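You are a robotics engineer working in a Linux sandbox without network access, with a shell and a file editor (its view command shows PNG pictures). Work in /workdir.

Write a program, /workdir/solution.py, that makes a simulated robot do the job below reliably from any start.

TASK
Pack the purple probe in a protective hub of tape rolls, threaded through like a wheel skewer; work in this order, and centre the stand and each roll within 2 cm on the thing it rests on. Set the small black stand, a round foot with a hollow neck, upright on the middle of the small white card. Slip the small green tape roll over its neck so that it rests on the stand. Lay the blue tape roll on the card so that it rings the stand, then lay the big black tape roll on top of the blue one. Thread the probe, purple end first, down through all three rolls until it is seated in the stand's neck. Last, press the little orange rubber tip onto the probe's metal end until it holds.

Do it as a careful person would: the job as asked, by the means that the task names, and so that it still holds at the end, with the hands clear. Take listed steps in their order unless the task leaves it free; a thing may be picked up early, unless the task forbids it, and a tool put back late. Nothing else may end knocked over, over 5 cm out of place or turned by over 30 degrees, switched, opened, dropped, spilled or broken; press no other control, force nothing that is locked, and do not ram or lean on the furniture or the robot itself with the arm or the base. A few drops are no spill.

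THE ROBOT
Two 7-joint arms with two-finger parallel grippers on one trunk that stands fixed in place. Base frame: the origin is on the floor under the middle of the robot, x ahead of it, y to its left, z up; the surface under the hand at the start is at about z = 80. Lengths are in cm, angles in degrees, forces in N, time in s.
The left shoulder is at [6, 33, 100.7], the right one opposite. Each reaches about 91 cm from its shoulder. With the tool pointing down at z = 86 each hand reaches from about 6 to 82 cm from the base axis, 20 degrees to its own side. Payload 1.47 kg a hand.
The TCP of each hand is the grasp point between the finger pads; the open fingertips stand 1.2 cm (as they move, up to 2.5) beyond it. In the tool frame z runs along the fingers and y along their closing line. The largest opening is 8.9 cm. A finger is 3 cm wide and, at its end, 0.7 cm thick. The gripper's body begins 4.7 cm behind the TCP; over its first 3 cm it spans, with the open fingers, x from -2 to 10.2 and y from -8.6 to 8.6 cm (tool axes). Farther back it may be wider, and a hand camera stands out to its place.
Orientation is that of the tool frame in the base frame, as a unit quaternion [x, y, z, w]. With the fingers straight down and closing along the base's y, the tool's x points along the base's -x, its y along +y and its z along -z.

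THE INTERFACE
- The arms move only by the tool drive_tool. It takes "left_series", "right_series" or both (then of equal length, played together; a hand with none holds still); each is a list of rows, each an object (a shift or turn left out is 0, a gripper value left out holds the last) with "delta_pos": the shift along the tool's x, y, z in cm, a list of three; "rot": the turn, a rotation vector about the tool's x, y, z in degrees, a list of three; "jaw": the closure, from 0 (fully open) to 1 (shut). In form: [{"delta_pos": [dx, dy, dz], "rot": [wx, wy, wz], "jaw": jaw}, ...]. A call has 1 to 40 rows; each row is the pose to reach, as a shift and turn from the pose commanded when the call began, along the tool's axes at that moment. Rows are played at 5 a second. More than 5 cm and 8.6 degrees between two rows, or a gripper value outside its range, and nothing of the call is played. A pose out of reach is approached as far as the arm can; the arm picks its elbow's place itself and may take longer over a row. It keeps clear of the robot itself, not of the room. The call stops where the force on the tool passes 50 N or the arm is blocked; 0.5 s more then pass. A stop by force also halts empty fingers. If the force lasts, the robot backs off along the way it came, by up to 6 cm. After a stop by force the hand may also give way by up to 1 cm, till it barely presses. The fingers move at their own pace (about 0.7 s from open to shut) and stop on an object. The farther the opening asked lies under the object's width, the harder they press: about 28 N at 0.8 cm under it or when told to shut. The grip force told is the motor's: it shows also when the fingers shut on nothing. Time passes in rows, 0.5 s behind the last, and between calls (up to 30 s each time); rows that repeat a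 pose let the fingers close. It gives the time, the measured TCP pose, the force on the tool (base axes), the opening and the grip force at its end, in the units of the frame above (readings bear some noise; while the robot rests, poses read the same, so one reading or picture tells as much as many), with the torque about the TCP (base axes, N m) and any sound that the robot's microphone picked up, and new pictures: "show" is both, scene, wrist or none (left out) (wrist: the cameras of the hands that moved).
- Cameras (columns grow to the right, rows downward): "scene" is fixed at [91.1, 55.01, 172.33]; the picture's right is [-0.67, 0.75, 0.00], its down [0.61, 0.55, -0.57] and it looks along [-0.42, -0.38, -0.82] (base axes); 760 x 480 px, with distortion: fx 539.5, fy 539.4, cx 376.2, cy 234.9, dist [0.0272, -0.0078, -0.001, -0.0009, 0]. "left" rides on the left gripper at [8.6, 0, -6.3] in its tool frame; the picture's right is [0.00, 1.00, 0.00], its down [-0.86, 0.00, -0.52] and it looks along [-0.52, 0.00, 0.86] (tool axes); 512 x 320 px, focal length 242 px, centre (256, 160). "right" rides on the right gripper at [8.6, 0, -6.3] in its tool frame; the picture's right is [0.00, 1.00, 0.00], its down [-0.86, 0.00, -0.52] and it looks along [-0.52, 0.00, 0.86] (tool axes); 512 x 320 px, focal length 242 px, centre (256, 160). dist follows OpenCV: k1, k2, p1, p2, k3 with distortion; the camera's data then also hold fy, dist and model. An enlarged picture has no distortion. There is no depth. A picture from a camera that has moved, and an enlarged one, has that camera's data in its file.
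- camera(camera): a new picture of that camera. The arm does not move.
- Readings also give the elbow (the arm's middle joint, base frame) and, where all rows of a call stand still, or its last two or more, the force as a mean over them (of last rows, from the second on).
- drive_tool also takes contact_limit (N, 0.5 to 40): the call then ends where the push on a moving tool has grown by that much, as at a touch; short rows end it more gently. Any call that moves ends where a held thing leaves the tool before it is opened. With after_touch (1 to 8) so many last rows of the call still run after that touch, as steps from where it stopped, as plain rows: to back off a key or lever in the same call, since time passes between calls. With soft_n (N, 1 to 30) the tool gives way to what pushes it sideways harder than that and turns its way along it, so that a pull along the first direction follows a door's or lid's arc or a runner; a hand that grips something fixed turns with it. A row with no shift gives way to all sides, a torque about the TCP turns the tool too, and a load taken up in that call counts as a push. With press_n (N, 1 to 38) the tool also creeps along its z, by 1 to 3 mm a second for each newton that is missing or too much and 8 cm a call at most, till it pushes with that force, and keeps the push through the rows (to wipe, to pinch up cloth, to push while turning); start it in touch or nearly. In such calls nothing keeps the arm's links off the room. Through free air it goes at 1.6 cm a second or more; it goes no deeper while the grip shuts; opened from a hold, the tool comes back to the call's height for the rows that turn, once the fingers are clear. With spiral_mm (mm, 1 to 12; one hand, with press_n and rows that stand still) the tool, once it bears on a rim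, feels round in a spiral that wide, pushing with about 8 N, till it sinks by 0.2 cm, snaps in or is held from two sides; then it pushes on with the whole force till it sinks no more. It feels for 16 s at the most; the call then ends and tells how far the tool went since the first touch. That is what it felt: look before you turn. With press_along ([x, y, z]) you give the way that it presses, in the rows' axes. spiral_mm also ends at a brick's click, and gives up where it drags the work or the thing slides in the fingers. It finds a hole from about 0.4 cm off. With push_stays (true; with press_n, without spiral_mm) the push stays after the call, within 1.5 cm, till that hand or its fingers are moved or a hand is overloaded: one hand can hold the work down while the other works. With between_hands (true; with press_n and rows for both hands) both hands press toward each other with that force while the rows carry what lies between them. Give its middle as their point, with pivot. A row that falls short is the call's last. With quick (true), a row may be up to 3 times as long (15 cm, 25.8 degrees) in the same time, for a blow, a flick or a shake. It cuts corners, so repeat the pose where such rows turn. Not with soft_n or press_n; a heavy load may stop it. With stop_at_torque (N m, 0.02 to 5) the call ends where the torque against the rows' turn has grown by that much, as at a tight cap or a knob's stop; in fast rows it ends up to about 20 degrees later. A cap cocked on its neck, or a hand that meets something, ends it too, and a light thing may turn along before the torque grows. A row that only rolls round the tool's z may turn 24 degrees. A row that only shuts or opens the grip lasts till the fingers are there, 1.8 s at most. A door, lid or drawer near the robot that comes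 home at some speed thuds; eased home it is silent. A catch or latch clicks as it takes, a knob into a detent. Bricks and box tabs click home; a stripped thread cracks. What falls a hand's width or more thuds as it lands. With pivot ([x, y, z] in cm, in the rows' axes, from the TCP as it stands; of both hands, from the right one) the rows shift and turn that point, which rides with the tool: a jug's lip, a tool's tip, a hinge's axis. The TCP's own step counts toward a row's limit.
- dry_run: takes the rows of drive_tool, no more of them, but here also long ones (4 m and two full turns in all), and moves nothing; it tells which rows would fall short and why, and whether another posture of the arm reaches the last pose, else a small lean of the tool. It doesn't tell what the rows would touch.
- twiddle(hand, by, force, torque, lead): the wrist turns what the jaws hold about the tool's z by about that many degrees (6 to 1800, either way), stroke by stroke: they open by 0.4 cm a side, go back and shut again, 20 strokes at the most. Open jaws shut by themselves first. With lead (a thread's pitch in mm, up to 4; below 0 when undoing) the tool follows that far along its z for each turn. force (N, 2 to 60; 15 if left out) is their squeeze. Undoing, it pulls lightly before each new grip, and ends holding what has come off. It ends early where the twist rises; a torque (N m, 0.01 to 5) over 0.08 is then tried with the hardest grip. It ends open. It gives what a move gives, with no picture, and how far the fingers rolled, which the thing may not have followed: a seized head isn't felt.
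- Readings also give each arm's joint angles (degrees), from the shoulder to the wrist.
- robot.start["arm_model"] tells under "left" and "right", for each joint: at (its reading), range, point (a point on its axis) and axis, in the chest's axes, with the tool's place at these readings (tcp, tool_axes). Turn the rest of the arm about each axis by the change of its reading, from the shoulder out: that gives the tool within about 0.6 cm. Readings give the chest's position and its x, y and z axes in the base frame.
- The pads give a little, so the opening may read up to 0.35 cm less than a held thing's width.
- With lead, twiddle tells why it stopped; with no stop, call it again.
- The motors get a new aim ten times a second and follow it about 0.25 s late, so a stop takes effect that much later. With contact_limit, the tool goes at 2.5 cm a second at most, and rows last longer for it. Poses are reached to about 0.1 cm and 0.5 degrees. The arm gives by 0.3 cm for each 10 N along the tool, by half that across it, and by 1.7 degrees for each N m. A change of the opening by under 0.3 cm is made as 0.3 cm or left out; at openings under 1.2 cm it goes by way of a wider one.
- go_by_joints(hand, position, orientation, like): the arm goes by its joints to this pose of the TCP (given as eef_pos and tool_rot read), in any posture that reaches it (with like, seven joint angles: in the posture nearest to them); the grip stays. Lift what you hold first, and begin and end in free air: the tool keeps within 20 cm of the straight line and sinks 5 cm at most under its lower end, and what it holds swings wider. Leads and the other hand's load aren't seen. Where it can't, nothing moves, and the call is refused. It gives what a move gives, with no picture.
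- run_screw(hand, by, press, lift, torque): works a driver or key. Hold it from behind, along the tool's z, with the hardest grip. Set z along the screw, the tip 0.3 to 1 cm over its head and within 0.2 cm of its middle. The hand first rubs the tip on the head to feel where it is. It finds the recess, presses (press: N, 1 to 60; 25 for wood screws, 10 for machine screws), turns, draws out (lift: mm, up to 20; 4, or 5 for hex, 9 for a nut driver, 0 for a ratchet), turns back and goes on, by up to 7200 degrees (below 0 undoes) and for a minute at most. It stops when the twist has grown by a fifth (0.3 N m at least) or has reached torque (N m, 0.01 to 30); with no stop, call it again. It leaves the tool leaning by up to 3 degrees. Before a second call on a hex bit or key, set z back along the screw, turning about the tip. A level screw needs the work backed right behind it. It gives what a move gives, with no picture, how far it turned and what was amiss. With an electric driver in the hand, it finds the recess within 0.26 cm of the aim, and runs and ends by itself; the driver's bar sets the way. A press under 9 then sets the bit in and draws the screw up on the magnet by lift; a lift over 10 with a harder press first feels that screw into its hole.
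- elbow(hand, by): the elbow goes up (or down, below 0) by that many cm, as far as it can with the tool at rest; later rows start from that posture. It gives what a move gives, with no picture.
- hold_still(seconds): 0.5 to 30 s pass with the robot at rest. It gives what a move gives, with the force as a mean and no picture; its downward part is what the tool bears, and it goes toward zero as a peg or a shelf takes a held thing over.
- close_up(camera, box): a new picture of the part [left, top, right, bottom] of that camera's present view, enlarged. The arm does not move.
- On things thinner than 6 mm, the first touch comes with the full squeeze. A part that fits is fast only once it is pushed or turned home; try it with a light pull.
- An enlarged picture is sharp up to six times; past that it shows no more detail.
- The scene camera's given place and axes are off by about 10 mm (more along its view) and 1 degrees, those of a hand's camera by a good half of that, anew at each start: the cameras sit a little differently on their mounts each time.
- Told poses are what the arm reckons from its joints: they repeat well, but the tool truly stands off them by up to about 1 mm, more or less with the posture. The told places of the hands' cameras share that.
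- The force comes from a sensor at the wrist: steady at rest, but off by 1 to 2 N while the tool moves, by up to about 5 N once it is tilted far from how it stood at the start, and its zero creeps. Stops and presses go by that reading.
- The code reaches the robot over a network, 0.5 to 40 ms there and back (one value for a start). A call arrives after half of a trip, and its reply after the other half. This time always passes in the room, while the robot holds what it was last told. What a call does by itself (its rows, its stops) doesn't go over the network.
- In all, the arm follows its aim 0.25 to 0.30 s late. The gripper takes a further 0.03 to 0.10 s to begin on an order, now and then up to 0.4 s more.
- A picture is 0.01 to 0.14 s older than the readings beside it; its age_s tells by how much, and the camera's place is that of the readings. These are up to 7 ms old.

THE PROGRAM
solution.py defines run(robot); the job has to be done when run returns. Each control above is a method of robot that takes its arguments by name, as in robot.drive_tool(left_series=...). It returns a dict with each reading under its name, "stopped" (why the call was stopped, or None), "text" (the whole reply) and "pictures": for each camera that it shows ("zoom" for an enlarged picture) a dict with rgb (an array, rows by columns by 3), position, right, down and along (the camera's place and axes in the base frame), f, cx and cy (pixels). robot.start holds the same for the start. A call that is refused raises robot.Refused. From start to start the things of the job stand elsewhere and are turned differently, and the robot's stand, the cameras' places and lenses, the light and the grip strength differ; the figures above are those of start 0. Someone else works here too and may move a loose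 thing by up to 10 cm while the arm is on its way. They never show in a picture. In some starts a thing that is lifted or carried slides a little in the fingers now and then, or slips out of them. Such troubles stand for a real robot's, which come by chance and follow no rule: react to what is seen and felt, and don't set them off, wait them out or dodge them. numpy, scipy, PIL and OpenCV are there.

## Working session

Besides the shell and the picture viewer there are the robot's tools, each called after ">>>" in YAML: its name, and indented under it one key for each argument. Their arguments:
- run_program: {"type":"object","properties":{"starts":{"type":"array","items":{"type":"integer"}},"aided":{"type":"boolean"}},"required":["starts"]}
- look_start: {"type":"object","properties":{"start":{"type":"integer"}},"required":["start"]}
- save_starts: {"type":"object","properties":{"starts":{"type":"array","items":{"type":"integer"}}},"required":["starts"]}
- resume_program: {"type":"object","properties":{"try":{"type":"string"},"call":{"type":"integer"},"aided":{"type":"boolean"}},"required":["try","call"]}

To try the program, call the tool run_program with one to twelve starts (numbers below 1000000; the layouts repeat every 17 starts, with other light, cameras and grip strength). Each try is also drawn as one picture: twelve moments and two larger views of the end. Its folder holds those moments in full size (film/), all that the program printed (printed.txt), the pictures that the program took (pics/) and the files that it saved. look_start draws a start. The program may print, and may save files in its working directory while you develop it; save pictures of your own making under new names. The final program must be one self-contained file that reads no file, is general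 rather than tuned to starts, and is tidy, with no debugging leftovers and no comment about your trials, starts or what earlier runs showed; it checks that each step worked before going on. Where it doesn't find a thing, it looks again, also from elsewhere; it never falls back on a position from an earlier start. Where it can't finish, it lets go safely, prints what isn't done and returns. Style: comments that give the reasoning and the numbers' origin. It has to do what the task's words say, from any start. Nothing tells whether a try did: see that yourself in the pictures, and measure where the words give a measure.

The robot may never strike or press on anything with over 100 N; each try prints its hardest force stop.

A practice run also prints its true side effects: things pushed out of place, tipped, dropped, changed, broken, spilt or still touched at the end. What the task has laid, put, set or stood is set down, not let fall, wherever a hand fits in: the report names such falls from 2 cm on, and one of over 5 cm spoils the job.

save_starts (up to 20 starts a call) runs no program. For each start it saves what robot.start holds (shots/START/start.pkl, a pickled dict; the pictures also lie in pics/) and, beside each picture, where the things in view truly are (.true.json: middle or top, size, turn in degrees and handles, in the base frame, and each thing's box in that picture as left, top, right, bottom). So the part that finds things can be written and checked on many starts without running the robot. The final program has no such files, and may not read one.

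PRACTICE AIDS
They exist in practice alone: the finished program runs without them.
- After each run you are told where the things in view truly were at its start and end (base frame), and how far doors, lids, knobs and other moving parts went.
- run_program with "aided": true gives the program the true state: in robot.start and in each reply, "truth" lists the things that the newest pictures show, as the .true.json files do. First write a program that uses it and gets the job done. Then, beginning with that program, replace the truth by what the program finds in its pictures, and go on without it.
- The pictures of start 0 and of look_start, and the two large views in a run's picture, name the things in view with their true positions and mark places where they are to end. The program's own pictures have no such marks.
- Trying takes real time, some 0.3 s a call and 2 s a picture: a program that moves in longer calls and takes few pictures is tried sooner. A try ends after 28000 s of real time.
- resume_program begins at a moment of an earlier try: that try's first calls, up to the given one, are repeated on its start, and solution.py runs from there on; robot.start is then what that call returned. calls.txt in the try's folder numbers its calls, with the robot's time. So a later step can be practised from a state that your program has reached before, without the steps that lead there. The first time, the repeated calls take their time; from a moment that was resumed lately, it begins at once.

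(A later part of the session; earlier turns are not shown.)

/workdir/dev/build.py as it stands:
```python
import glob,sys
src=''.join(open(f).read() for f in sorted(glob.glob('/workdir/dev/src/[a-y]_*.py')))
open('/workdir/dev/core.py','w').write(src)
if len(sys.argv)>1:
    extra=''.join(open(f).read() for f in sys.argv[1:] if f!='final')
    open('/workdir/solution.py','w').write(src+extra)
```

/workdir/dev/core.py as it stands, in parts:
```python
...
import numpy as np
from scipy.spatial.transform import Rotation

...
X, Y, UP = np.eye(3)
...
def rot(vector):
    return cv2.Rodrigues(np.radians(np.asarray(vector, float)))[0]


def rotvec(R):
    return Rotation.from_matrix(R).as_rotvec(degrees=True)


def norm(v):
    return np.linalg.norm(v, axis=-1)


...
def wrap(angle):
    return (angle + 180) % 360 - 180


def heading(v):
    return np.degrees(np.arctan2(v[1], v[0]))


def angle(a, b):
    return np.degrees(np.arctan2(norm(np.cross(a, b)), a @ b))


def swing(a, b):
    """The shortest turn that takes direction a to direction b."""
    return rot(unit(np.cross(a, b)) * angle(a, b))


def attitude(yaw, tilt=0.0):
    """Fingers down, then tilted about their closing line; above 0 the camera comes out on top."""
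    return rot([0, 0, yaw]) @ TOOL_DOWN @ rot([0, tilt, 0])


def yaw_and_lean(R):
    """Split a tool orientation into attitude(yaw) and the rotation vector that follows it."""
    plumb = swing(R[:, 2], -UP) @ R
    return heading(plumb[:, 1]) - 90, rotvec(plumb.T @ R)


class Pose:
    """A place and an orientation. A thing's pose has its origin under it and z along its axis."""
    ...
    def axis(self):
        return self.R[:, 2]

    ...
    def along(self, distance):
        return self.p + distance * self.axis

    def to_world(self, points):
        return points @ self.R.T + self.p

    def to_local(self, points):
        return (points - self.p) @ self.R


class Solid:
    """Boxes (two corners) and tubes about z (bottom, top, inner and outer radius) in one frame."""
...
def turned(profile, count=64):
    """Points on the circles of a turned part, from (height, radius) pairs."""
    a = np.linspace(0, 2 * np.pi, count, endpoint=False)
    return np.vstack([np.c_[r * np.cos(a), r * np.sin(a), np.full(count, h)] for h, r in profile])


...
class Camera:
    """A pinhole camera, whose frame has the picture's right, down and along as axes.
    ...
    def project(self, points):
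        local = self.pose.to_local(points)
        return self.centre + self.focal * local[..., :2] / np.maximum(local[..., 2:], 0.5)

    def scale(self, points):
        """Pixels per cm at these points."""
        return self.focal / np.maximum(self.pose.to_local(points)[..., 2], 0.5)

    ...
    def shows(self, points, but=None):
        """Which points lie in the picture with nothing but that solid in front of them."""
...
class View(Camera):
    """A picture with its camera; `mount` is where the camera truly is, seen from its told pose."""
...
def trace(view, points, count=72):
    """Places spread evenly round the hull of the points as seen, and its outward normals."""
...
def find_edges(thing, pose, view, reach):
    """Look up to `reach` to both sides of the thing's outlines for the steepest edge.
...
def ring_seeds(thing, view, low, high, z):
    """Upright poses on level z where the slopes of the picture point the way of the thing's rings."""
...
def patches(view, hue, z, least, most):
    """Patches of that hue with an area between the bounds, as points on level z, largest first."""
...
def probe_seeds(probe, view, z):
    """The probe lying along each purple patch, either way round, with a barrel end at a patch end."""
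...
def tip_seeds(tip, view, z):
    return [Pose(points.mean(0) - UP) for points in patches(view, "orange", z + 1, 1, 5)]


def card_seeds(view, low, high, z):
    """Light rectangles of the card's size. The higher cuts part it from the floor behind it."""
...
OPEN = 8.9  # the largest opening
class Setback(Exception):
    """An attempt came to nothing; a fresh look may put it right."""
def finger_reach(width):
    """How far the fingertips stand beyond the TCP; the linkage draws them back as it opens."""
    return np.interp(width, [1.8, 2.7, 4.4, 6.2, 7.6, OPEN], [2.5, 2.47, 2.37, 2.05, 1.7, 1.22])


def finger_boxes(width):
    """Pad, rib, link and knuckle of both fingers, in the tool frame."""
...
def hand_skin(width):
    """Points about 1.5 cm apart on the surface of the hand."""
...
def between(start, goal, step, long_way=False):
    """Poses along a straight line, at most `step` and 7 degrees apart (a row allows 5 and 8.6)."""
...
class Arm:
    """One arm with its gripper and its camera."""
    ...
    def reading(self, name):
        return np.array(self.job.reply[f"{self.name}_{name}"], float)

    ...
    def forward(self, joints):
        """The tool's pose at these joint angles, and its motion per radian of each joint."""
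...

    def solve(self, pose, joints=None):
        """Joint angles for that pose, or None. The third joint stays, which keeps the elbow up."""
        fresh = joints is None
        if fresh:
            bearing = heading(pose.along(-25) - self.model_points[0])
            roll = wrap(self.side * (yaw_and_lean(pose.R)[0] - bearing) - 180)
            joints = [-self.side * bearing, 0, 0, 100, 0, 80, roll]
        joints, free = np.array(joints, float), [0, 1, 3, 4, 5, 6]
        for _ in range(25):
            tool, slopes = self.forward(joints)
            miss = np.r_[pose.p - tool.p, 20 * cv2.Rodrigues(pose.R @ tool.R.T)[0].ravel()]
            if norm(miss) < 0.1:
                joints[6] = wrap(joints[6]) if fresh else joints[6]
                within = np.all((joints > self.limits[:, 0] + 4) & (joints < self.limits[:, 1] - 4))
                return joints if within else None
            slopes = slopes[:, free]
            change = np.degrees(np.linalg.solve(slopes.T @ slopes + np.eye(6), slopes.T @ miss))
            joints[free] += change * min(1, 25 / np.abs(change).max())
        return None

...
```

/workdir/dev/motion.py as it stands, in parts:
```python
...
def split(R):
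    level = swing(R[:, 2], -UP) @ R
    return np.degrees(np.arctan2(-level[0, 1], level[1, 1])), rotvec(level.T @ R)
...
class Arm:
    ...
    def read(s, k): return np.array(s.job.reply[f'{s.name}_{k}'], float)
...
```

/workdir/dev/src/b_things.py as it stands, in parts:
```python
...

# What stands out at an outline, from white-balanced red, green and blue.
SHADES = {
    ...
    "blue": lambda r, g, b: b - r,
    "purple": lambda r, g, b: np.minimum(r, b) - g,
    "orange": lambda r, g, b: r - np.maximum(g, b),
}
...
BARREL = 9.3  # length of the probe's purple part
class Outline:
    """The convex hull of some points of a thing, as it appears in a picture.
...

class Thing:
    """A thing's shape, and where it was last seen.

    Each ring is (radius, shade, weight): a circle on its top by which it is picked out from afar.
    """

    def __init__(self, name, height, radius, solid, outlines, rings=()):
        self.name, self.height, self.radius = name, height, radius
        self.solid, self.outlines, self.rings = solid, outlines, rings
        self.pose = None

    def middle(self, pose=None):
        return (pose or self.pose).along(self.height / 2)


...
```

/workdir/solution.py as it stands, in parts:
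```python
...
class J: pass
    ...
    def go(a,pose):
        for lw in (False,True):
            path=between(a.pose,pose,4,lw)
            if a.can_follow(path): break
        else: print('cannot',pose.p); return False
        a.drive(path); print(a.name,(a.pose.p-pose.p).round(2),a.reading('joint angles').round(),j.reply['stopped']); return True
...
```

```bash
cd /workdir/dev/src; python3 - <<'E'
s=open('b_things.py').read()
a=s.index('class Thing:')
s=s[:a]+'''class Grip:
    """How a thing is taken: the pads meet it `height` up its axis and `offset` beside it, where it
    is `width` thick. The fingers come at it opened to `opening`, at one of the `tilts`."""

    def __init__(self, height, width, opening, offset=0.0, tilts=(0,)):
        self.height, self.width, self.opening, self.offset, self.tilts = height, width, opening, offset, tilts


class Thing:
    """A thing's shape, and where it was last seen.

    Each ring is (radius, shade, weight): a circle on its top by which it is picked out from afar.
    """

    def __init__(self, name, solid, outlines, rings=(), grip=None):
        self.name, self.solid, self.outlines, self.rings, self.grip = name, solid, outlines, rings, grip
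        self.points = np.vstack([outline.points for outline in outlines])
        self.height = self.points[:, 2].max()
        self.radius = norm(self.points[:, :2]).max()
        self.skin = turned([(h, r) for h0, h1, _, r in solid.tubes
                            for h in np.linspace(h0, h1, int(h1 - h0) + 2)], 20) if solid.tubes else None
        self.pose = None

    def middle(self, pose=None):
        return (pose or self.pose).along(self.height / 2)

    def top(self):
        return self.pose.along(self.height)


def tape_roll(name, height, bore, radius, shade, grip):
    core = bore + 0.31
    outlines = [Outline(turned([(height, bore)]), "hole"), Outline(turned([(height, core)]), "core"),
                Outline(turned([(0, radius), (height, radius)]), shade)]
    # Only the want of blue outside its core tells the black roll from the blue one.
    tape = [(radius, shade, 1), (core, shade, -1)] if shade else [(core, "blue", 1)]
    return Thing(name, Solid(tubes=[(0, height, bore, radius)]), outlines,
                 [(bore, "hole", 1), (core, "core", 1)] + tape, grip)


def make_things():
    """The sizes were measured on the parts; the card is a 5 x 3 inch index card."""
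    corners = np.array([[x, y, 0.1] for x in (-6.36, 6.36) for y in (-3.82, 3.82)])
    card = Thing("card", Solid(boxes=[[(-6.35, -3.81, 0), (6.35, 3.81, 0.1)]]), [Outline(corners, "light")])
    # The stand may be near the turntable or at arm's length, so the hand may lean in to it.
    stand = Thing("stand", Solid(tubes=[(0, 1.0, 0, 3.4), (1.0, 5.5, 1.0, 1.35)]),
                  [Outline(turned([(5.5, 0.99)]), "dark"),
                   Outline(turned([(1.4, 1.34), (5.42, 1.34), (5.5, 1.26)]), None, root=1.5),
                   Outline(turned([(0, 3.39), (1.03, 3.39)]), None)],
                  [(1.0, "dark", 1)], Grip(4.0, 2.7, 5.5, tilts=(0, -15, -25, -35)))
    green = tape_roll("green roll", 1.9, 1.72, 3.1, "green", Grip(1.65, 6.2, 8.9))
    # The big rolls are wider than the hand opens and are taken by the wall. The blue one is held
    # by its upper 0.7 cm only, since the inner finger can go no lower than the green roll's top.
    blue = tape_roll("blue roll", 2.5, 3.79, 5.6, "blue", Grip(2.95, 2.05, 4.0, offset=4.55))
    black = tape_roll("black roll", 4.8, 3.78, 5.75, None, Grip(3.45, 2.2, 4.2, offset=4.6))
    # The probe is held high on its barrel, which keeps the fingers over the rolls once it is seated.
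    probe = Thing("probe", Solid(tubes=[(0, BARREL, 0, 0.8), (BARREL, 12.8, 0, 0.5)]),
                  [Outline(turned([(11.9, 0.39), (12.7, 0.39), (12.8, 0.3)]), "metal", root=12.0),
                   Outline(turned([(BARREL, 0.49), (11.75, 0.49)]), "metal", root=BARREL + 0.1),
                   Outline(turned([(0, 0.72), (0.08, 0.79), (BARREL - 0.2, 0.79), (BARREL, 0.62)]), "purple")],
                  grip=Grip(8.1, 1.6, 4.0, tilts=(65, 50, 35)))
    dome = [(1.38 + 0.78 * np.sin(a), 0.1 + 0.7 * np.cos(a)) for a in np.linspace(0, np.pi / 2, 10)]
    tip = Thing("rubber tip", Solid(tubes=[(0, 2.2, 0, 0.8)]),
                [Outline(turned([(0, 0.78), (0.09, 0.8)] + dome), "orange")], grip=Grip(1.5, 1.55, 3.5))
    return card, stand, green, blue, black, probe, tip


# What is built onto the bench, measured from the point of the bench top under the red stop knob:
# the knob, its control box, the turntable with its frame and test piece, the meter, the weights,
# the sample bars, and whatever stands farther back.
KNOB_HEIGHT = 8.6
FIXTURES = [
    (Solid(tubes=[(0, 9.6, 0, 2.2)],
           boxes=[[(-7.8, -3.4, 0), (9.2, 21.6, 6.0)], [(-3, 3, 0), (9.2, 21.6, 7.2)],
                  [(3.7, -35, 0), (20, -15, 1.5)], [(7.5, -31, 0), (18, -19, 17)],
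                  [(-8.3, -69.5, 0), (7, -48.9, 6.0)], [(-5.5, -68, 0), (7, -50, 7.2)],
                  [(-8, -98, 0), (-2.5, -74.5, 7.5)], [(-7, 27.5, 0), (3, 62, 4.5)],
                  [(18, -120, 0), (60, 80, 40)]]), Pose()),
    (Solid(tubes=[(9.8, 12, 0, 11.2)]), Pose([11.1, -24.9, 0])),
]


'''
s=s.replace('''    "purple": lambda r, g, b: np.minimum(r, b) - g,
''','''    "purple": lambda r, g, b: 50 * np.tanh(6 * (np.minimum(r, b) - g) / (r + g + b + 30)),
''')
s=s.replace("# What stands out at an outline, from white-balanced red, green and blue.","# What stands out at an outline, from white-balanced red, green and blue. The glossy purple barrel\n# darkens toward its edges, so its shade is a ratio.")
open('b_things.py','w').write(s)

s=open('e_arm.py').read()
a=s.index('    def solve(self'); 
s=s[:a]+'''    def solve(self, pose, joints, free=range(7)):
        """The joint angles that reach the pose by the least change from these, or None.

        With all joints free this is how the arm itself follows rows.
        """
        joints, free = np.array(joints, float), list(free)
        for _ in range(25):
            tool, slopes = self.forward(joints)
            miss = np.r_[pose.p - tool.p, 20 * cv2.Rodrigues(pose.R @ tool.R.T)[0].ravel()]
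            if norm(miss) < 0.15:
                return joints
            slopes = slopes[:, free]
            change = np.degrees(np.linalg.solve(slopes.T @ slopes + np.eye(len(free)), slopes.T @ miss))
            joints[free] += change * min(1, 25 / np.abs(change).max())
        return None

    def posture(self, pose):
        """The joint angles that reach the pose with the elbow up (third joint at 0), or None."""
        bearing = heading(pose.along(-25) - self.model_points[0])
        roll = self.side * (yaw_and_lean(pose.R)[0] - bearing) - 180
        joints = self.solve(pose, [-self.side * bearing, 0, 0, 100, 0, 80, roll], free=[0, 1, 3, 4, 5, 6])
        return None if joints is None else wrap(joints)

    def strain(self, joints):
        """0 for an easy posture. It grows as the elbow straightens or folds tight, as the wrist
        straightens, and toward the ends of the joints' ranges."""
        if joints is None or np.any(np.abs(joints - self.limits.mean(1)) > np.diff(self.limits)[:, 0] / 2 - 3):
            return np.inf
        excess = [(55 - joints[3]) / 15, (joints[3] - 145) / 20, (35 - joints[5]) / 25, (joints[5] - 150) / 15,
                  (abs(joints[4]) - 100) / 40, (abs(joints[6]) - 125) / 25]
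        return float(np.sum(np.maximum(excess, 0) ** 2))

    def follow(self, path, joints=None):
        """The joint angles in which these rows would end, or None if the arm can't keep to them."""
        joints = self.reading("joint angles") if joints is None else joints
        for pose in path:
            joints = self.solve(pose, joints)
            if self.strain(joints) == np.inf:
                return None
        return joints

    # -- moving

    def drive(self, path, **options):
        """Play these poses as rows. Tells whether that went through without a stop."""
        for first in range(0, len(path), 40):
            base = self.pose.inverse
            rows = [{"delta_pos": (base @ pose).p.tolist(), "rot": rotvec((base @ pose).R).tolist()}
                    for pose in path[first:first + 40]]
            self.job.reply = self.job.robot.drive_tool(**{f"{self.name}_series": rows}, **options)
            self.check_load()
            if self.job.reply["stopped"]:
                return False
        return True

    def line(self, goal, step=1.5, **options):
        return self.drive(between(self.pose, goal, step), **options)

    def feel(self, goal, force):
        """Creep toward the goal till something pushes back that hard. Tells whether it did."""
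        return not self.line(goal, step=0.25, contact_limit=force)

    def swing_to(self, goal):
        """Go by the joints, which also brings the elbow back up."""
        joints = self.posture(goal)
        like = {} if joints is None else {"like": joints.tolist()}
        try:
            self.job.reply = self.job.robot.go_by_joints(
                hand=self.name, position=goal.p.tolist(),
                orientation=Rotation.from_matrix(goal.R).as_quat().tolist(), **like)
        except self.job.robot.Refused as refusal:
            raise Setback(f"the {self.name} arm finds no way") from refusal
        self.check_load()

    def jaw(self, width):
        rows = [{"jaw": float(np.clip(1 - width / OPEN, 0, 1))}] * 2
        self.job.reply = self.job.robot.drive_tool(**{f"{self.name}_series": rows})

    def check_load(self):
        """Fingers that are told to shut close up as soon as their load is gone."""
        if self.load and self.width < self.load.grip.width - 0.7:
            thing, self.load = self.load, None
            thing.pose = None
            self.job.lost_at = self.pose.p
            raise Setback(f"the {thing.name} slipped out of the fingers")

    # -- seeing

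    def own_blockers(self, tool):
        fingers = [(Solid(boxes=finger_boxes(self.width)), tool)]
        return fingers + ([(self.load.solid, tool @ self.grip)] if self.load else [])

    def camera(self, tool):
        """The hand's camera as it would be with the tool at that pose."""
        return Camera(tool @ self.camera_seat @ self.mount, self.lens, self.own_blockers(tool) + self.job.solids())

    def aimed_at(self, point, R, distance, off_axis=25.0):
        """The tool pose that puts the point that far from the camera, and that many degrees from
        the fingers' direction. The picture's middle is at 31, and the fingers begin at 39."""
        return Pose(point - R @ (self.camera_seat.p + distance * rot([0, -off_axis, 0]) @ UP), R)

    def snap(self, points=None):
        """A picture, enlarged around these points if any are given."""
        camera, robot = self.camera(self.pose), self.job.robot
        zoom = 1
        if points is not None:
            pixels = np.clip(camera.project(points), 0, camera.size)
            low, high = pixels.min(0), pixels.max(0)
            margin = 0.7 * camera.scale(points.mean(0))
            zoom = min(6, (camera.size / (high - low + 2 * margin)).min())
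        if zoom < 1.2:
            picture = robot.camera(camera=self.name)["pictures"][self.name]
        else:
            size = camera.size / zoom
            corner = np.clip((low + high - size) / 2, 0, camera.size - size)
            box = np.r_[corner, corner + size].round().astype(int).tolist()
            picture = robot.close_up(camera=self.name, box=box)["pictures"]["zoom"]
        return View(picture, self.gains, self.mount, camera.blockers)


'''
open('e_arm.py','w').write(s)
s=open('a_geometry.py').read()
s=s.replace("from scipy.spatial","from scipy.optimize import least_squares\nfrom scipy.spatial")
open('a_geometry.py','w').write(s)
E
cat > f_cell.py <<'E'
# ---------------------------------------------------------------------------- the work cell

# How far a first guess may be off (three shifts, three turns) for a thing that rests flat on a
# known level, and for one that may lie anyhow.
RESTING = [1.5, 1.5, 0.02, 0.05, 0.05, 6]
LOOSE = [1.5, 1.5, 1.5, 12, 12, 12]
SEEN = 0.6  # share of an outline that must lie on edges; chance gives about a third
BENCH_LOW, BENCH_HIGH = np.array([28.0, -70.0]), np.array([84.0, 70.0])  # what the hands can reach
MARGIN = 1.5  # room kept to everything on the way


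class Stuck(Exception):
    """The job can't go on."""


class Cell:
    """What is known of the bench, and the looking and moving that rest on it."""

    def __init__(self, robot):
        self.robot, self.reply = robot, robot.start
        self.things = make_things()
        self.card, self.stand, self.green, self.blue, self.black, self.probe, self.tip = self.things
        self.arms = self.left, self.right = Arm(self, "left"), Arm(self, "right")
        self.table = 80.0  # as told; the first camera calibration measures it
        self.fixtures = []
        self.lost_at = None

    # -- room

    def solids(self, skip=()):
        held = [arm.load for arm in self.arms]
        return self.fixtures + [(thing.solid, thing.pose) for thing in self.things
                                if thing.pose and thing not in held and thing not in skip]

    def room(self, points, skip=()):
        """The least distance of these points from the fixtures and the things; the card lies flat."""
        points = points[points[:, 2] < max(self.table + 20, points[:, 2].min() + 3)]
        return min([solid.distance(pose.to_local(points)).min()
                    for solid, pose in self.solids((self.card, *skip))], default=np.inf)

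    def skin(self, arm):
        skin = hand_skin(arm.width)
        return np.vstack([skin, arm.grip.to_world(arm.load.skin)]) if arm.load else skin

    def route(self, arm, goal):
        """Rows that go up, across and down, no higher than needed; None if the arm has no such way.

        Going across, an empty hand stays over anything that may be loose on the bench, and a load
        over the flat things. Near its ends the way may be as tight as the ends are.
        """
        start, skin = arm.pose, self.skin(arm)
        floor = self.table + (3.0 if arm.load else 7.0)
        ends = [(end.p, self.room(end.to_world(skin))) for end in (start, goal)]

        def roomy(pose):
            needed = min([MARGIN] + [room - 0.1 + 0.1 * norm(pose.p - p) for p, room in ends])
            return self.room(pose.to_world(skin)) >= needed

        short = norm(goal.p - start.p) < 6 and norm(rotvec(start.R.T @ goal.R)) < 20
        for height in min(start.p[2], goal.p[2]) + np.array([0, 1, 2, 3, 4.5, 6, 8, 10, 13, 16, 20]):
            over_start, over_goal = (end + max(height - end.p[2], 0) * UP for end in (start, goal))
            ways = []
            for long_way in (False, True):
                across = between(over_start, over_goal, 2.5, long_way)
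                path = [*between(start, over_start, 2)[:40 * (height > start.p[2])], *across,
                        *between(over_goal, goal, 2)[:40 * (height > goal.p[2])]]
                high = short or all(pose.to_world(skin)[:, 2].min() >= floor for pose in across[:-1])
                if high and all(map(roomy, path)) and arm.follow(path) is not None:
                    return path
        return None

    def park(self, arm):
        """Take the hand out to its own side, beside the bench's front edge."""
        rest = Pose([30, 48 * arm.side, 108], attitude(110 * arm.side))
        if norm(arm.pose.p - rest.p) > 2:
            self.rise(arm)
            arm.swing_to(rest)

    def rise(self, arm):
        """Up to where a move by the joints, which may sag 5 cm, stays clear of everything."""
        here = arm.pose
        if here.p[2] < self.table + 24:
            clear = Pose([min(here.p[0], 55), here.p[1], self.table + 26], here.R)
            arm.drive(self.route(arm, clear) or between(here, clear, 2))

    def travel(self, arm, goal):
        """Bring the hand to a pose in free air."""
        other = self.arms[arm is self.left]
        if other.side * (other.pose.p[1] - goal.p[1]) < 60:
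            self.park(other)
        path = self.route(arm, goal)
        if path is None:
            self.rise(arm)
            height = max(goal.p[2], self.table + 26)
            arm.swing_to(Pose([min(goal.p[0], 58), goal.p[1], height], goal.R))
            path = self.route(arm, goal)
        if path is None or not arm.drive(path) or norm(arm.pose.p - goal.p) > 1:
            raise Setback(f"the {arm.name} hand did not get where it should")

    # -- finding things

    def confirm(self, arm, thing, seed):
        """Measure the thing in a close picture if it is about where the seed says."""
        view = arm.snap(seed.to_world(thing.points))
        resting, loose = (fit(thing, seed, [view], slack) for slack in (RESTING, LOOSE))
        pose, share = loose if loose[1] > resting[1] + 0.12 else resting
        if share > SEEN:
            thing.pose = pose
        return share > SEEN

    def spot(self, arm, thing, view):
        """Pick the thing out of a wide picture, and confirm it."""
        if thing is self.card:
            seeds = card_seeds(view, BENCH_LOW, BENCH_HIGH, self.table)
        elif thing is self.probe:
            seeds = probe_seeds(thing, view, self.table)
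        elif thing is self.tip:
            seeds = tip_seeds(thing, view, self.table)
        else:
            seeds = [seed for seed in ring_seeds(thing, view, BENCH_LOW, BENCH_HIGH, self.table)
                     if view.shows(seed.to_world(thing.outlines[0].points), thing.solid).mean() > 0.5][:8]
        ranked = sorted((fit(thing, seed, [view], RESTING) for seed in seeds), key=lambda found: -found[1])
        return any(self.confirm(arm, thing, pose) for pose, share in ranked[:3] if share > 0.3)

    def look(self, arm, thing):
        """Measure the thing from where the hand is: where it was, or else anywhere in view."""
        return bool(thing.pose and self.confirm(arm, thing, thing.pose)) or self.spot(arm, thing, arm.snap())

    def lookouts(self, near=None):
        """Move a hand from one high view of the bench to the next, and yield it at each."""
        places = [(62, 22), (62, -22), (46, 0), (48, 42), (48, -42)]
        if near is not None:
            places = [np.clip(near[:2], (42, -50), (64, 50))] + sorted(places, key=lambda p: norm(p - near[:2]))
        for yaw, tilt, distance in ((180, 31, 38), (90, 15, 32), (270, 15, 32)):
            for x, y in places:
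                arm = self.left if y >= 0 else self.right
                pose = arm.aimed_at(np.array([x, y, self.table]), attitude(yaw, tilt), distance, off_axis=31)
                if arm.strain(arm.posture(pose)) < 4:
                    self.travel(arm, pose)
                    yield arm

    def search(self, thing, near=None):
        """Look all over the bench for a thing that isn't where it was."""
        thing.pose = None
        if not any(self.look(arm, thing) for arm in self.lookouts(near)):
            raise Stuck(f"the {thing.name} is nowhere to be seen")

    def find_fixtures(self, view):
        """Place the bench's fixtures by the stop knob, the only red disc 4 cm across."""
        for points in patches(view, "red", self.table + KNOB_HEIGHT, 8, 18):
            middle = points.mean(0)
            if norm(points - middle).max() < 2.7 and np.all(middle[:2] < BENCH_HIGH + 5):
                foot = middle - KNOB_HEIGHT * UP
                self.fixtures = [(solid, pose + foot) for solid, pose in FIXTURES]

    def survey(self):
        """Calibrate both cameras, then find the fixtures and every thing."""
        if not any(self.look(arm, self.card) for arm in self.arms):
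            self.search(self.card)
        self.calibrate(self.right, table_slack=0.2)
        self.calibrate(self.left, table_slack=0.01)
        for arm in self.lookouts():
            if not self.fixtures:
                self.find_fixtures(arm.snap())
            missing = [thing for thing in self.things if not thing.pose]
            if self.fixtures and missing:
                view = arm.snap()
                missing = [thing for thing in missing if not self.spot(arm, thing, view)]
            if self.fixtures and not missing:
                return
        if not self.fixtures:
            raise Stuck("the bench's fixtures could not be placed")

    # -- calibrating

    def card_edges(self, arm):
        """The card's edges in a picture, whatever the error of the camera's told pose."""
        view, slack = arm.snap(), [1, 1, 1, 2, 2, 2]
        for seed in [self.card.pose] + card_seeds(view, BENCH_LOW, BENCH_HIGH, self.table):
            pose, share = fit(self.card, fit(self.card, seed, [view], slack, reach=1.5)[0], [view], slack)
            if share > SEEN:
                if norm(pose.p - self.card.pose.p) > 3:
                    self.card.pose = Pose([*pose.p[:2], self.table], rot([0, 0, heading(pose.R[:, 0])]))
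                places, planes, _, clear = find_edges(self.card, pose, view, 0.15)
                true = (np.abs(np.sum(planes * (places - view.pose.p), axis=1)) < 0.06) & (clear > 0.9)
                return view.told, pose.to_local(places[true]), planes[true] @ view.pose.R
        return None

    def calibrate(self, arm, table_slack):
        """Find how the camera truly sits on the hand: so that it sees one card from every side.

        Turns about the upright give its place across the tool, tilts its place along the tool,
        and two heights part its direction from its place. The fingertips stay 9 cm up.
        """
        for _ in range(3):
            middle, sightings = self.card.pose.p, []
            easy_yaw = heading(middle - arm.model_points[0]) + 180
            for turn, tilt, height in ((-100, 0, 24), (-100, 25, 14), (-100, 0, 10), (0, 0, 10), (100, 0, 10),
                                       (100, 25, 14), (100, 0, 24)):
                R = attitude(easy_yaw + arm.side * turn, tilt)
                pose = Pose(middle - R[:, 2] * height, R)
                if arm.strain(arm.posture(pose)) < 4:
                    self.travel(arm, pose)
                    sightings.append(self.card_edges(arm))
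            sightings = [sighting for sighting in sightings if sighting]

            def unpack(x):
                return Pose(x[:3], rot(x[3:6])), Pose(self.card.pose.p + x[6:9], rot([0, 0, x[9]]) @ self.card.pose.R)

            def misses(x):
                mount, card = unpack(x)
                return np.concatenate([np.sum(planes * (told @ mount).to_local(card.to_world(places)), axis=1)
                                       for told, places, planes in sightings])

            # The mount is off by some 0.6 cm and 0.6 degrees. A picture's 70 places share the arm's
            # error of 0.05 cm, so each weighs a quarter.
            if len(sightings) >= 4:
                x = least_squares(lambda x: np.r_[misses(x) / 0.2, x[:6] / 0.6, x[8] / table_slack], np.zeros(10)).x
                if misses(x).std() < 0.07:
                    arm.mount, self.card.pose = unpack(x)
                    self.table = self.card.pose.p[2]
                    return
            self.search(self.card, middle)
        raise Stuck(f"the {arm.name} camera could not be calibrated")


E
cat > g_job.py <<'E'
# ---------------------------------------------------------------------------- the job

TOUCH = 3.0  # a push that is felt for sure: the reading is off by 1 to 2 N while the tool moves
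WELL = 0.8  # height of the floor of the stand's neck
SPIGOT = 1.0  # how far the probe's end goes into the rubber tip
TRIES = 6


class Job(Cell):
    """Picking, placing, and the steps of the job."""

    def __init__(self, robot):
        super().__init__(robot)
        self.busy = self.left  # the arm that last handled a thing
        self.taken_from = None

    # -- picking

    def grasps(self, thing):
        """Tool poses in which the thing can be held, with what each costs beyond reach and room."""
        grip, pose = thing.grip, thing.pose
        reach = finger_reach(grip.width)
        if angle(pose.axis, UP) > 55:
            # A thing on its side is taken with the camera toward its upper end and the hand leaning
            # that way, so that the hand slopes down, camera on top, once the thing is upright. It
            # lies in the pads' lowest corner, which then stays 0.15 cm over the bench.
            slope = 90 - angle(pose.axis, UP)
            for tilt in (-25, -33):
                R = attitude(heading(pose.axis) + 180, tilt)
                lowest = pose.along(grip.height)[2] - self.table - 0.15
                inset = np.array([0.9, 0, 0.3]) * min(lowest / ((R @ [0.9, 0, 0.3]) @ -UP), 2)
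                yield Pose(pose.along(grip.height) - R @ ([1.5, 0, reach] - inset), R), abs(tilt + 25 - slope) / 20
            return
        for yaw, tilt, side in product(range(0, 360, 15), grip.tilts, {grip.offset, -grip.offset}):
            R = swing(UP, pose.axis) @ attitude(yaw, tilt)
            yield Pose(pose.along(grip.height) - R @ [0, side, reach - 1.15], R), abs(tilt) / 60

    def cheapest(self, options, skip=()):
        """The best of (arm, tool poses, skin, cost, result) by reach, room and turn of the hand."""
        rated = []
        for arm, poses, skin, cost, result in options:
            cost += norm(rotvec(arm.pose.R.T @ poses[0].R)) / 400
            room = min(self.room(pose.to_world(skin), skip) for pose in poses)
            if room > 0.15:
                rated.append((cost + 3 * max(1 - room / 2.5, 0) ** 2, arm, poses, result))
        best = np.inf, None
        for cost, arm, poses, result in sorted(rated, key=lambda option: option[0]):
            if cost < best[0]:
                cost += max(arm.strain(arm.posture(pose)) for pose in poses)
                best = min(best, (cost, result), key=lambda option: option[0])
        if best[1] is None:
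            raise Setback("there is no room for the hand")
        return best[1]

    def plan_grasp(self, thing, goal):
        """Choose the arm and the grasp; the arm has to reach the goal as well."""
        options = []
        for opening, penalty in ((thing.grip.opening, 0), (thing.grip.width + 1.0, 1)):
            skin = hand_skin(opening)
            for arm, (tool, cost) in product(self.arms, self.grasps(thing)):
                far = max(norm((place - arm.model_points[0])[:2]) for place in (tool.p, goal))
                poses = [tool, tool + -3 * tool.axis, tool + -9 * tool.axis]
                options.append((arm, poses, skin, cost + penalty + far / 15, (arm, tool, opening)))
        return self.cheapest(options, skip=[thing])

    def pick(self, thing, goal):
        """Take the thing and lift it off. It is measured from afar and again with the fingers
        just over it, since someone may move it meanwhile."""
        for _ in range(TRIES):
            if not thing.pose:
                self.search(thing, self.lost_at)
            planned = thing.pose
            arm, tool, opening = self.plan_grasp(thing, goal)
            self.busy, grasp = arm, planned.inverse @ tool
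            above = (thing.pose.to_world(thing.points) @ -tool.axis).max() + tool.along(2.5) @ tool.axis
            self.travel(arm, tool + -(8 + thing.radius / 2) * tool.axis)
            arm.jaw(opening)
            for back in (min(above + 0.8, 5), None):
                if not self.look(arm, thing):
                    self.lost_at, thing.pose = planned.p, None
                    break
                if norm(thing.middle() - thing.middle(planned)) > 1.5 or angle(thing.pose.axis, planned.axis) > 12:
                    break
                tool = thing.pose @ grasp
                if back:
                    arm.line(tool + -back * tool.axis, contact_limit=5)
                elif self.grab(arm, thing, tool):
                    return arm
            self.back_off(arm)
        raise Stuck(f"the {thing.name} could not be taken")

    def grab(self, arm, thing, tool):
        """The last of the way by feel, shut, and check by the opening that the thing is held."""
        opening = arm.width
        if arm.feel(tool, 5) and norm(arm.pose.p - tool.p) > 0.4:
            return False
        arm.jaw(0)
        if abs(arm.width - thing.grip.width) > 0.4:
            arm.jaw(opening)
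            return False
        arm.load, arm.grip, self.taken_from = thing, arm.pose.inverse @ thing.pose, thing.pose
        # Shutting has drawn the part between the pads to their middle.
        arm.grip.p[1] = np.sign(arm.grip.p[1]) * thing.grip.offset
        arm.drive(between(arm.pose, arm.pose + UP, 0.5) + between(arm.pose + UP, arm.pose + UP + -2 * tool.axis, 1))
        return True

    def back_off(self, arm, distance=9.0):
        """Draw the empty fingers straight back till the camera overlooks what they left."""
        here = arm.pose
        arm.line(here + -min(distance, max(self.table + 24 - here.p[2], 0) / -here.axis[2]) * here.axis)

    # -- placing

    def holding(self, arm, base, yaw, axis=UP):
        """The tool pose that stands the load on that point, along that axis."""
        R = swing(UP, axis) @ attitude(yaw) @ swing(arm.grip.axis, -UP)
        return Pose(base - R @ arm.grip.p, R)

    def plan_yaw(self, arm, base, lift, hub):
        skin = hand_skin(arm.width + 1)
        options = [(arm, [self.holding(arm, base + up * UP, yaw) for up in (0, lift + 4)], skin, 0, [yaw])
                   for yaw in range(0, 360, 15)]
        return self.cheapest(options, skip=hub)[0]

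    def look_in_hand(self, arm):
        """Measure how the load sits now. It can only slide along the pads and turn between them."""
        thing, tool = arm.load, arm.pose
        expected = tool @ arm.grip
        view = arm.snap(expected.to_world(thing.points))
        slack = [0.4, 0.05, 0.4, 1.5, 5, 1.5]
        pose, share = fit(thing, expected, [view], slack, axes=tool.R)
        if share < 0.8:
            for drop, turn in product((0, 0.8, 1.6), (0, -10, 10, -22, 22)):
                about_pads = Pose(tool.along(1.5) - drop * UP, tool.R @ rot([0, turn, 0])) @ Pose(tool.along(1.5), tool.R).inverse
                found = fit(thing, about_pads @ expected, [view], slack, axes=tool.R)
                pose, share = found if found[1] > share + 0.05 else (pose, share)
        if share < 0.45:
            raise Setback(f"the {thing.name} is not to be made out in the fingers")
        arm.grip = tool.inverse @ pose

    def inspect_support(self, arm, support, hover):
        """Stop near the hover pose, where the load doesn't hide the support, and measure that."""
        skin = self.skin(arm)
        level = rot([0, 0, yaw_and_lean(hover.R)[0]])
        shifts = sorted(product((0, 3, 6, -3, -6), (0, 3, -3, 6, -6, 9, -9), (0, 3, 6)), key=lambda s: norm(np.array(s)))
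        rated = []
        for pose in (hover + level @ shift for shift in shifts):
            camera = arm.camera(pose)
            places = trace(camera, support.pose.to_world(support.outlines[0].points), 24)[0]
            share = camera.shows(places, support.solid).mean()
            if self.room(pose.to_world(skin)) > 0.7 and arm.strain(arm.posture(pose)) < np.inf:
                rated.append((share, pose))
                if share > 0.9:
                    break
        self.travel(arm, max(rated, key=lambda option: option[0])[1] if rated else hover)
        if not self.look(arm, support):
            self.travel(arm, hover + 10 * UP)
            if not self.look(arm, support):
                self.lost_at, support.pose = support.pose.p, None
                raise Setback(f"the {support.name} is not where it was")

    def hover(self, arm, support, seat, lift, hub):
        """Bring the load upright over its seat on the support, `lift` higher; gives the hand's yaw."""
        for _ in range(3):
            planned = support.pose
            yaw = self.plan_yaw(arm, planned.along(seat), lift, hub)
            self.inspect_support(arm, support, self.holding(arm, planned.along(seat) + lift * UP, yaw))
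            if norm(support.pose.p - planned.p) < 1.5:
                break
        base = support.pose.along(seat) + lift * UP
        for _ in range(4):
            self.travel(arm, self.holding(arm, base, yaw))
            if arm.load is not self.stand:
                self.look_in_hand(arm)
            if norm((arm.pose @ arm.grip).p - base) < 0.8 and angle((arm.pose @ arm.grip).axis, UP) < 4:
                return yaw
        raise Setback(f"the {arm.load.name} keeps shifting in the fingers")

    def release(self, arm):
        """Open a little, so as to push nothing beside the fingers, and draw back."""
        thing, arm.load = arm.load, None
        thing.pose = arm.pose @ arm.grip
        arm.jaw(arm.width + (0.7 if thing.grip.offset else 1.6))
        self.back_off(arm)

    def set_down(self, arm, support, seat, lift, hub, gap=0.4):
        """Lower the load onto its seat by feel; let go only if it touches no more than `gap` over it."""
        thing = arm.load
        for _ in range(4):
            yaw = self.hover(arm, support, seat, lift, hub)
            base = support.pose.along(seat)
            arm.line(self.holding(arm, base + lift * UP, yaw))
            touched = arm.feel(arm.pose + -(lift + 0.7) * UP, TOUCH)
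            if touched and (arm.pose @ arm.grip).p[2] < base[2] + gap:
                self.release(arm)
                thing.pose = Pose([*thing.pose.p[:2], base[2]])
                return
            arm.line(self.holding(arm, base + lift * UP, yaw))
        raise Setback(f"the {thing.name} does not go down onto the {support.name}")

    def put_back(self, arm):
        """Set the load down again as it was found."""
        tool = self.taken_from @ arm.grip.inverse
        self.travel(arm, tool + 3.5 * UP)
        arm.feel(tool + -0.7 * UP, TOUCH)
        thing = arm.load
        self.release(arm)
        thing.pose = self.taken_from

    # -- the steps

    def rests_on(self, thing, support, seat, off_centre, tilt=3.5):
        """Whether the thing is seen to rest on its seat, upright and centred."""
        arm = self.busy
        if not (thing.pose and self.look(arm, thing)):
            thing.pose = None
            return False
        miss = thing.pose.p - support.pose.along(seat)
        return norm(miss[:2]) < off_centre and abs(miss[2]) < 0.4 and angle(thing.pose.axis, UP) < tilt

    def attempt(self, action, check):
        """Repeat the action till the check holds, tidying up after each setback."""
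        for _ in range(TRIES):
            try:
                if self.busy.load:
                    self.put_back(self.busy)
                action()
                if check():
                    return
            except Setback as setback:
                print(f"{setback}; trying again")
        raise Stuck("too many attempts came to nothing")

    def stack(self, thing, support, seat, lift, off_centre, gap=0.4, tilt=3.5):
        """Put the thing on the support's axis, `seat` over the support's base."""
        hub = self.things[:self.things.index(thing)]

        def action():
            if not support.pose:
                self.search(support, self.lost_at)
            self.set_down(self.pick(thing, support.pose.p), support, seat, lift, hub, gap)

        self.attempt(action, lambda: self.rests_on(thing, support, seat, off_centre, tilt))

    def set_stand(self):
        self.stack(self.stand, self.card, seat=0.1, lift=3.0, off_centre=1.0)

    def slip_green(self):
        # Its core meets the foot's cone 1.3 cm up. It comes in 1 cm over the neck.
        self.stack(self.green, self.stand, seat=1.3, lift=5.2, off_centre=0.7, gap=0.6, tilt=8)

    def lay_blue(self):
        # No finger fits between the two rolls: the inner one lands on the green roll while the blue
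        # one still has 1.5 cm to go.
        self.stack(self.blue, self.stand, seat=0.0, lift=6.5, off_centre=0.7, gap=1.9)

    def lay_black(self):
        self.stack(self.black, self.stand, seat=self.blue.height, lift=4.0, off_centre=1.0)

    def thread_probe(self):
        # It comes in 1 cm over the black roll, and may lean 5 degrees in the neck.
        self.stack(self.probe, self.stand, seat=WELL, lift=7.5, off_centre=0.6, gap=0.7, tilt=8)

    def press_tip(self):
        self.attempt(lambda: self.press_on(self.pick(self.tip, self.probe.pose.p)), self.tip_is_on)

    def measure_probe(self, arm):
        """Measure the seated probe's upper half closely; its foot stays on the neck's floor."""
        upper = self.probe.points[self.probe.points[:, 2] > BARREL - 1]
        view = arm.snap(self.probe.pose.to_world(upper))
        pose, share = fit(self.probe, self.probe.pose, [view], [0.3, 0.3, 0.02, 2.5, 2.5, 0.1])
        if share < 0.45:
            raise Setback("the probe's end is not to be made out")
        self.probe.pose = pose

    def press_on(self, arm):
        """Line the held tip up over the probe's end, and push it home."""
        probe, hub = self.probe, self.things[:-1]
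        yaw = self.plan_yaw(arm, probe.top(), 2, hub)
        for shift in (0, 0.12, -0.12, 0.24, -0.24):
            # From 1.8 cm over it the camera sees the probe's end past the tip.
            self.travel(arm, self.holding(arm, probe.top() + 1.8 * UP, yaw))
            self.measure_probe(arm)
            self.look_in_hand(arm)
            aim = probe.top() + shift * arm.pose.R[:, 0]
            for height in (0.8, 0.4):
                arm.line(self.holding(arm, aim + height * UP, yaw))
            arm.line(arm.pose + -3.5 * UP, step=0.15, contact_limit=13)
            self.look_in_hand(arm)
            sunk = (probe.top() - (arm.pose @ arm.grip).p)[2]
            if sunk > SPIGOT - 0.3:
                arm.line(arm.pose + 0.8 * UP, step=0.3)
                self.release(arm)
                return
            arm.line(arm.pose + 2.5 * UP)
        raise Setback("the rubber tip does not go onto the probe")

    def tip_is_on(self):
        return self.rests_on(self.tip, self.probe, self.probe.height - SPIGOT, 0.6, tilt=15)

    def let_go(self):
        """Set down whatever is still held, and take both hands away."""
        for arm in self.arms:
            for action in ([self.put_back] if arm.load else []) + [self.park]:
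                try:
                    action(arm)
                except Setback as setback:
                    print(setback)


def run(robot):
    job = Job(robot)
    steps = [("find the things", job.survey),
             ("set the stand on the card", job.set_stand),
             ("slip the green roll over its neck", job.slip_green),
             ("lay the blue roll round the stand", job.lay_blue),
             ("lay the black roll on the blue one", job.lay_black),
             ("seat the probe in the neck", job.thread_probe),
             ("press the rubber tip onto the probe", job.press_tip)]
    try:
        while steps:
            steps[0][1]()
            print("done:", steps.pop(0)[0])
    except (Stuck, Setback, robot.Refused) as reason:
        print(f"Stopped: {reason}. Not done: {'; '.join(name for name, _ in steps)}.")
    job.let_go()
E
cat > /workdir/dev/hook.py <<'E'


# ======================= development hook (not part of the final program)
import pickle as _pickle, time as _time
_NAMES=dict(zip(['card','stand','green roll','blue roll','black roll','probe','rubber tip'],['test log card','probe stand','insulating tape','masking tape','duct tape','touch probe','rubber tip']))
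_S=dict(T={},n=0,job=None,fits=[],calls=0)
_log=open('log.txt','w')
def _p(*a): print('%6.1f'%(_S['job'].reply['time_s'] if _S['job'] else 0),'c%d'%_S['calls'],*a,file=_log,flush=True)
np.set_printoptions(suppress=True,precision=2,linewidth=200)
class _Robot:
    def __init__(s,r): s.r=r; s.start=r.start; s.Refused=r.Refused
    def __getattr__(s,k):
        f=getattr(s.r,k)
        def g(**kw):
            r=f(**kw); _S['calls']+=1
            for t in r.get('truth') or []: _S['T'][t['name']]=t
            if k in('drive_tool','go_by_joints'):
                h=kw.get('hand') or [x for x in kw if x.endswith('series')][0][:-7]; rows=kw.get(h+'_series',[])
                print('%6.1f'%r['time_s'],'c%d'%_S['calls'],'    mv',h[0],len(rows),'lim=%s'%kw['contact_limit'] if 'contact_limit' in kw else '',np.array(r[h+'_eef_pos']),'w',r[h+'_width'],'F',np.array(r[h+'_force']).round(1),'J',np.array(r[h+'_joint angles']).round().astype(int),(r['stopped'] or '')[:100],file=_log,flush=True)
            return r
        return g
_snap=Arm.snap
def _snap2(s,points=None):
    v=_snap(s,points); _S['n']+=1; v.n=_S['n']; v.T=dict(_S['T']); v.tool=s.pose
    d=dict(rgb=np.clip(v.rgb/s.gains+.5,0,255).astype(np.uint8),gains=s.gains,pose=(v.pose.p,v.pose.R),f=v.focal,c=v.centre+.5,tool=(s.pose.p,s.pose.R),width=s.width,T=v.T,arm=s.name,
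           blockers=[(b.boxes,b.tubes,p.p,p.R) for b,p in v.blockers])
    _pickle.dump(d,open('v%03d.pkl'%v.n,'wb')); return v
Arm.snap=_snap2
_fit=fit
def fit(thing,seed,views,slack,reach=0.6,axes=np.eye(3)):
    import sys
    pose,q=_fit(thing,seed,views,slack,reach,axes); who=sys._getframe(1).f_code.co_name
    if who=='<genexpr>': who=sys._getframe(2).f_code.co_name
    v=views[-1]; t=v.T.get(_NAMES[thing.name]); m=thing.middle(pose)
    _S['fits'].append(dict(n=v.n,name=thing.name,who=who,seed=(seed.p,seed.R),pose=(pose.p,pose.R),q=q,slack=list(slack),axes=axes))
    if who not in('card_edges','spot','<lambda>','sorted') or 0:
        _p('  fit v%d'%v.n,who,thing.name,'q %.2f'%q,m,'tilt %.1f'%angle(pose.axis,UP),'moved',m-thing.middle(seed),('ERR %s ttilt %s'%(m-t['centre'],t.get('tilt'))) if t else '')
    return pose,q
def _trace(cls,name):
    f=getattr(cls,name)
    def g(s,*a,**k):
        _p('>',name,*[getattr(x,'name','') for x in a]); t=_time.process_time()
        try: r=f(s,*a,**k)
        except Exception as e: _p('<',name,'RAISED',repr(e)); raise
        if name in('calibrate',): _p('   mount',a[0].mount.p,rotvec(a[0].mount.R),'table %.2f'%s.table)
        if name=='plan_grasp': _p('   grasp',r[0].name,r[1].p,np.array(yaw_and_lean(r[1].R)[0]),yaw_and_lean(r[1].R)[1],r[2],'cpu %.1f'%(_time.process_time()-t))
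        if name=='find_fixtures' and s.fixtures: _p('   knob',s.fixtures[0][1].p)
        if name in('rests_on','plan_yaw','grab'): _p('   ->',r)
        return r
    setattr(cls,name,g)
for _n in 'calibrate search find_fixtures plan_grasp pick grab plan_yaw inspect_support release set_down put_back rests_on press_on park'.split(): _trace(Job,_n)
_init=Job.__init__
def _init2(s,r): _init(s,r); _S['job']=s
Job.__init__=_init2
_run=run
def run(robot):
    try: _run(_Robot(robot))
    finally: _pickle.dump(_S['fits'],open('fits.pkl','wb')); _log.close()
E
cd /workdir; python3 dev/build.py dev/hook.py; python3 -c "
import sys; sys.path.insert(0,'dev'); import core"; wc -l dev/core.py
```

```text
1231 dev/core.py
```

>>> run_program:
  starts: [11]
  aided: true

```text
start 11: the program ran to its end; ended at 386 s after 262 calls; force stops 0; side effects: none; picture: runs/012_start11/film.png
truly, at the start (base frame, cm): probe stand middle [65.4, 11.2, 82.7], turned 25.0 degrees; test log card middle [49.3, 12.9, 80.0], turned 113.0 degrees; insulating tape middle [51.7, 27.4, 80.9], turned 19.0 degrees; masking tape middle [54.6, 41.7, 81.2], turned -151.0 degrees; duct tape middle [43.0, -26.0, 82.4], turned -174.0 degrees; touch probe middle [45.6, -15.0, 80.8], turned -90.0 degrees; probe stand well top [65.4, 11.2, 80.8], turned 25.0 degrees; rubber tip middle [63.0, -7.0, 81.1], turned -90.0 degrees; meter switch middle [71.3, -21.7, 85.7], turned to 60.0 degrees (shut 0.0, open 60.0); log button middle [68.7, -28.5, 85.2], slid to -0.0 (shut 0.0, open 0.4); plus jog button middle [69.2, 32.3, 85.6], slid to -0.0 (shut 0.0, open 0.4); tare button middle [72.5, -26.3, 85.2], slid to -0.0 (shut 0.0, open 0.4); minus jog button middle [69.2, 36.3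, 85.6], slid to -0.0 (shut 0.0, open 0.4); clear button middle [72.5, -30.7, 85.2], slid to -0.0 (shut 0.0, open 0.4); sweep button middle [69.2, 40.7, 85.6], slid to -0.0 (shut 0.0, open 0.4); stop knob middle [74.3, 29.9, 87.9], slid to 0.0 (shut 0.0, open 0.8)
truly, at the end (base frame, cm): probe stand middle [49.4, 13.0, 82.8], turned 22.0 degrees; test log card middle [49.3, 12.9, 80.0], turned 113.0 degrees; insulating tape middle [49.5, 13.1, 82.3], turned 17.0 degrees; masking tape middle [49.0, 12.8, 81.3], turned -153.0 degrees; duct tape middle [49.4, 12.9, 85.0], turned -171.0 degrees; touch probe middle [49.3, 13.2, 87.3], turned -9.0 degrees; probe stand well top [49.4, 13.0, 80.9], turned 22.0 degrees; rubber tip middle [49.3, 13.2, 93.8], turned -80.0 degrees
truly, parts that move: meter switch turns from 0 (shut) to 60 (open) degrees: 60 at the start, 60 to 60 on the way, 60 at the end; log button slides from 0 (shut) to 4 (open) mm: -0 at the start, -0 to -0 on the way, -0 at the end; plus jog button slides from 0 (shut) to 4 (open) mm: -0 at the start, -0 to -0 on the way, -0 at the end; tare button slides from 0 (shut) to 4 (open) mm: -0 at the start, -0 to -0 on the way, -0 at the end; minus jog button slides from 0 (shut) to 4 (open) mm: -0 at the start, -0 to -0 on the way, -0 at the end; clear button slides from 0 (shut) to 4 (open) mm: -0 at the start, -0 to -0 on the way, -0 at the end; sweep button slides from 0 (shut) to 4 (open) mm: -0 at the start, -0 to -0 on the way, -0 at the end; stop knob slides from 0 (shut) to 8 (open) mm: 0 at the start, 0 to 0 on the way, 0 at the end
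done: find the things
done: set the stand on the card
done: slip the green roll over its neck
done: lay the blue roll round the stand
done: lay the black roll on the blue one
done: seat the probe in the neck
the rubber tip does not go onto the probe; trying again
done: press the rubber tip onto the probe
```

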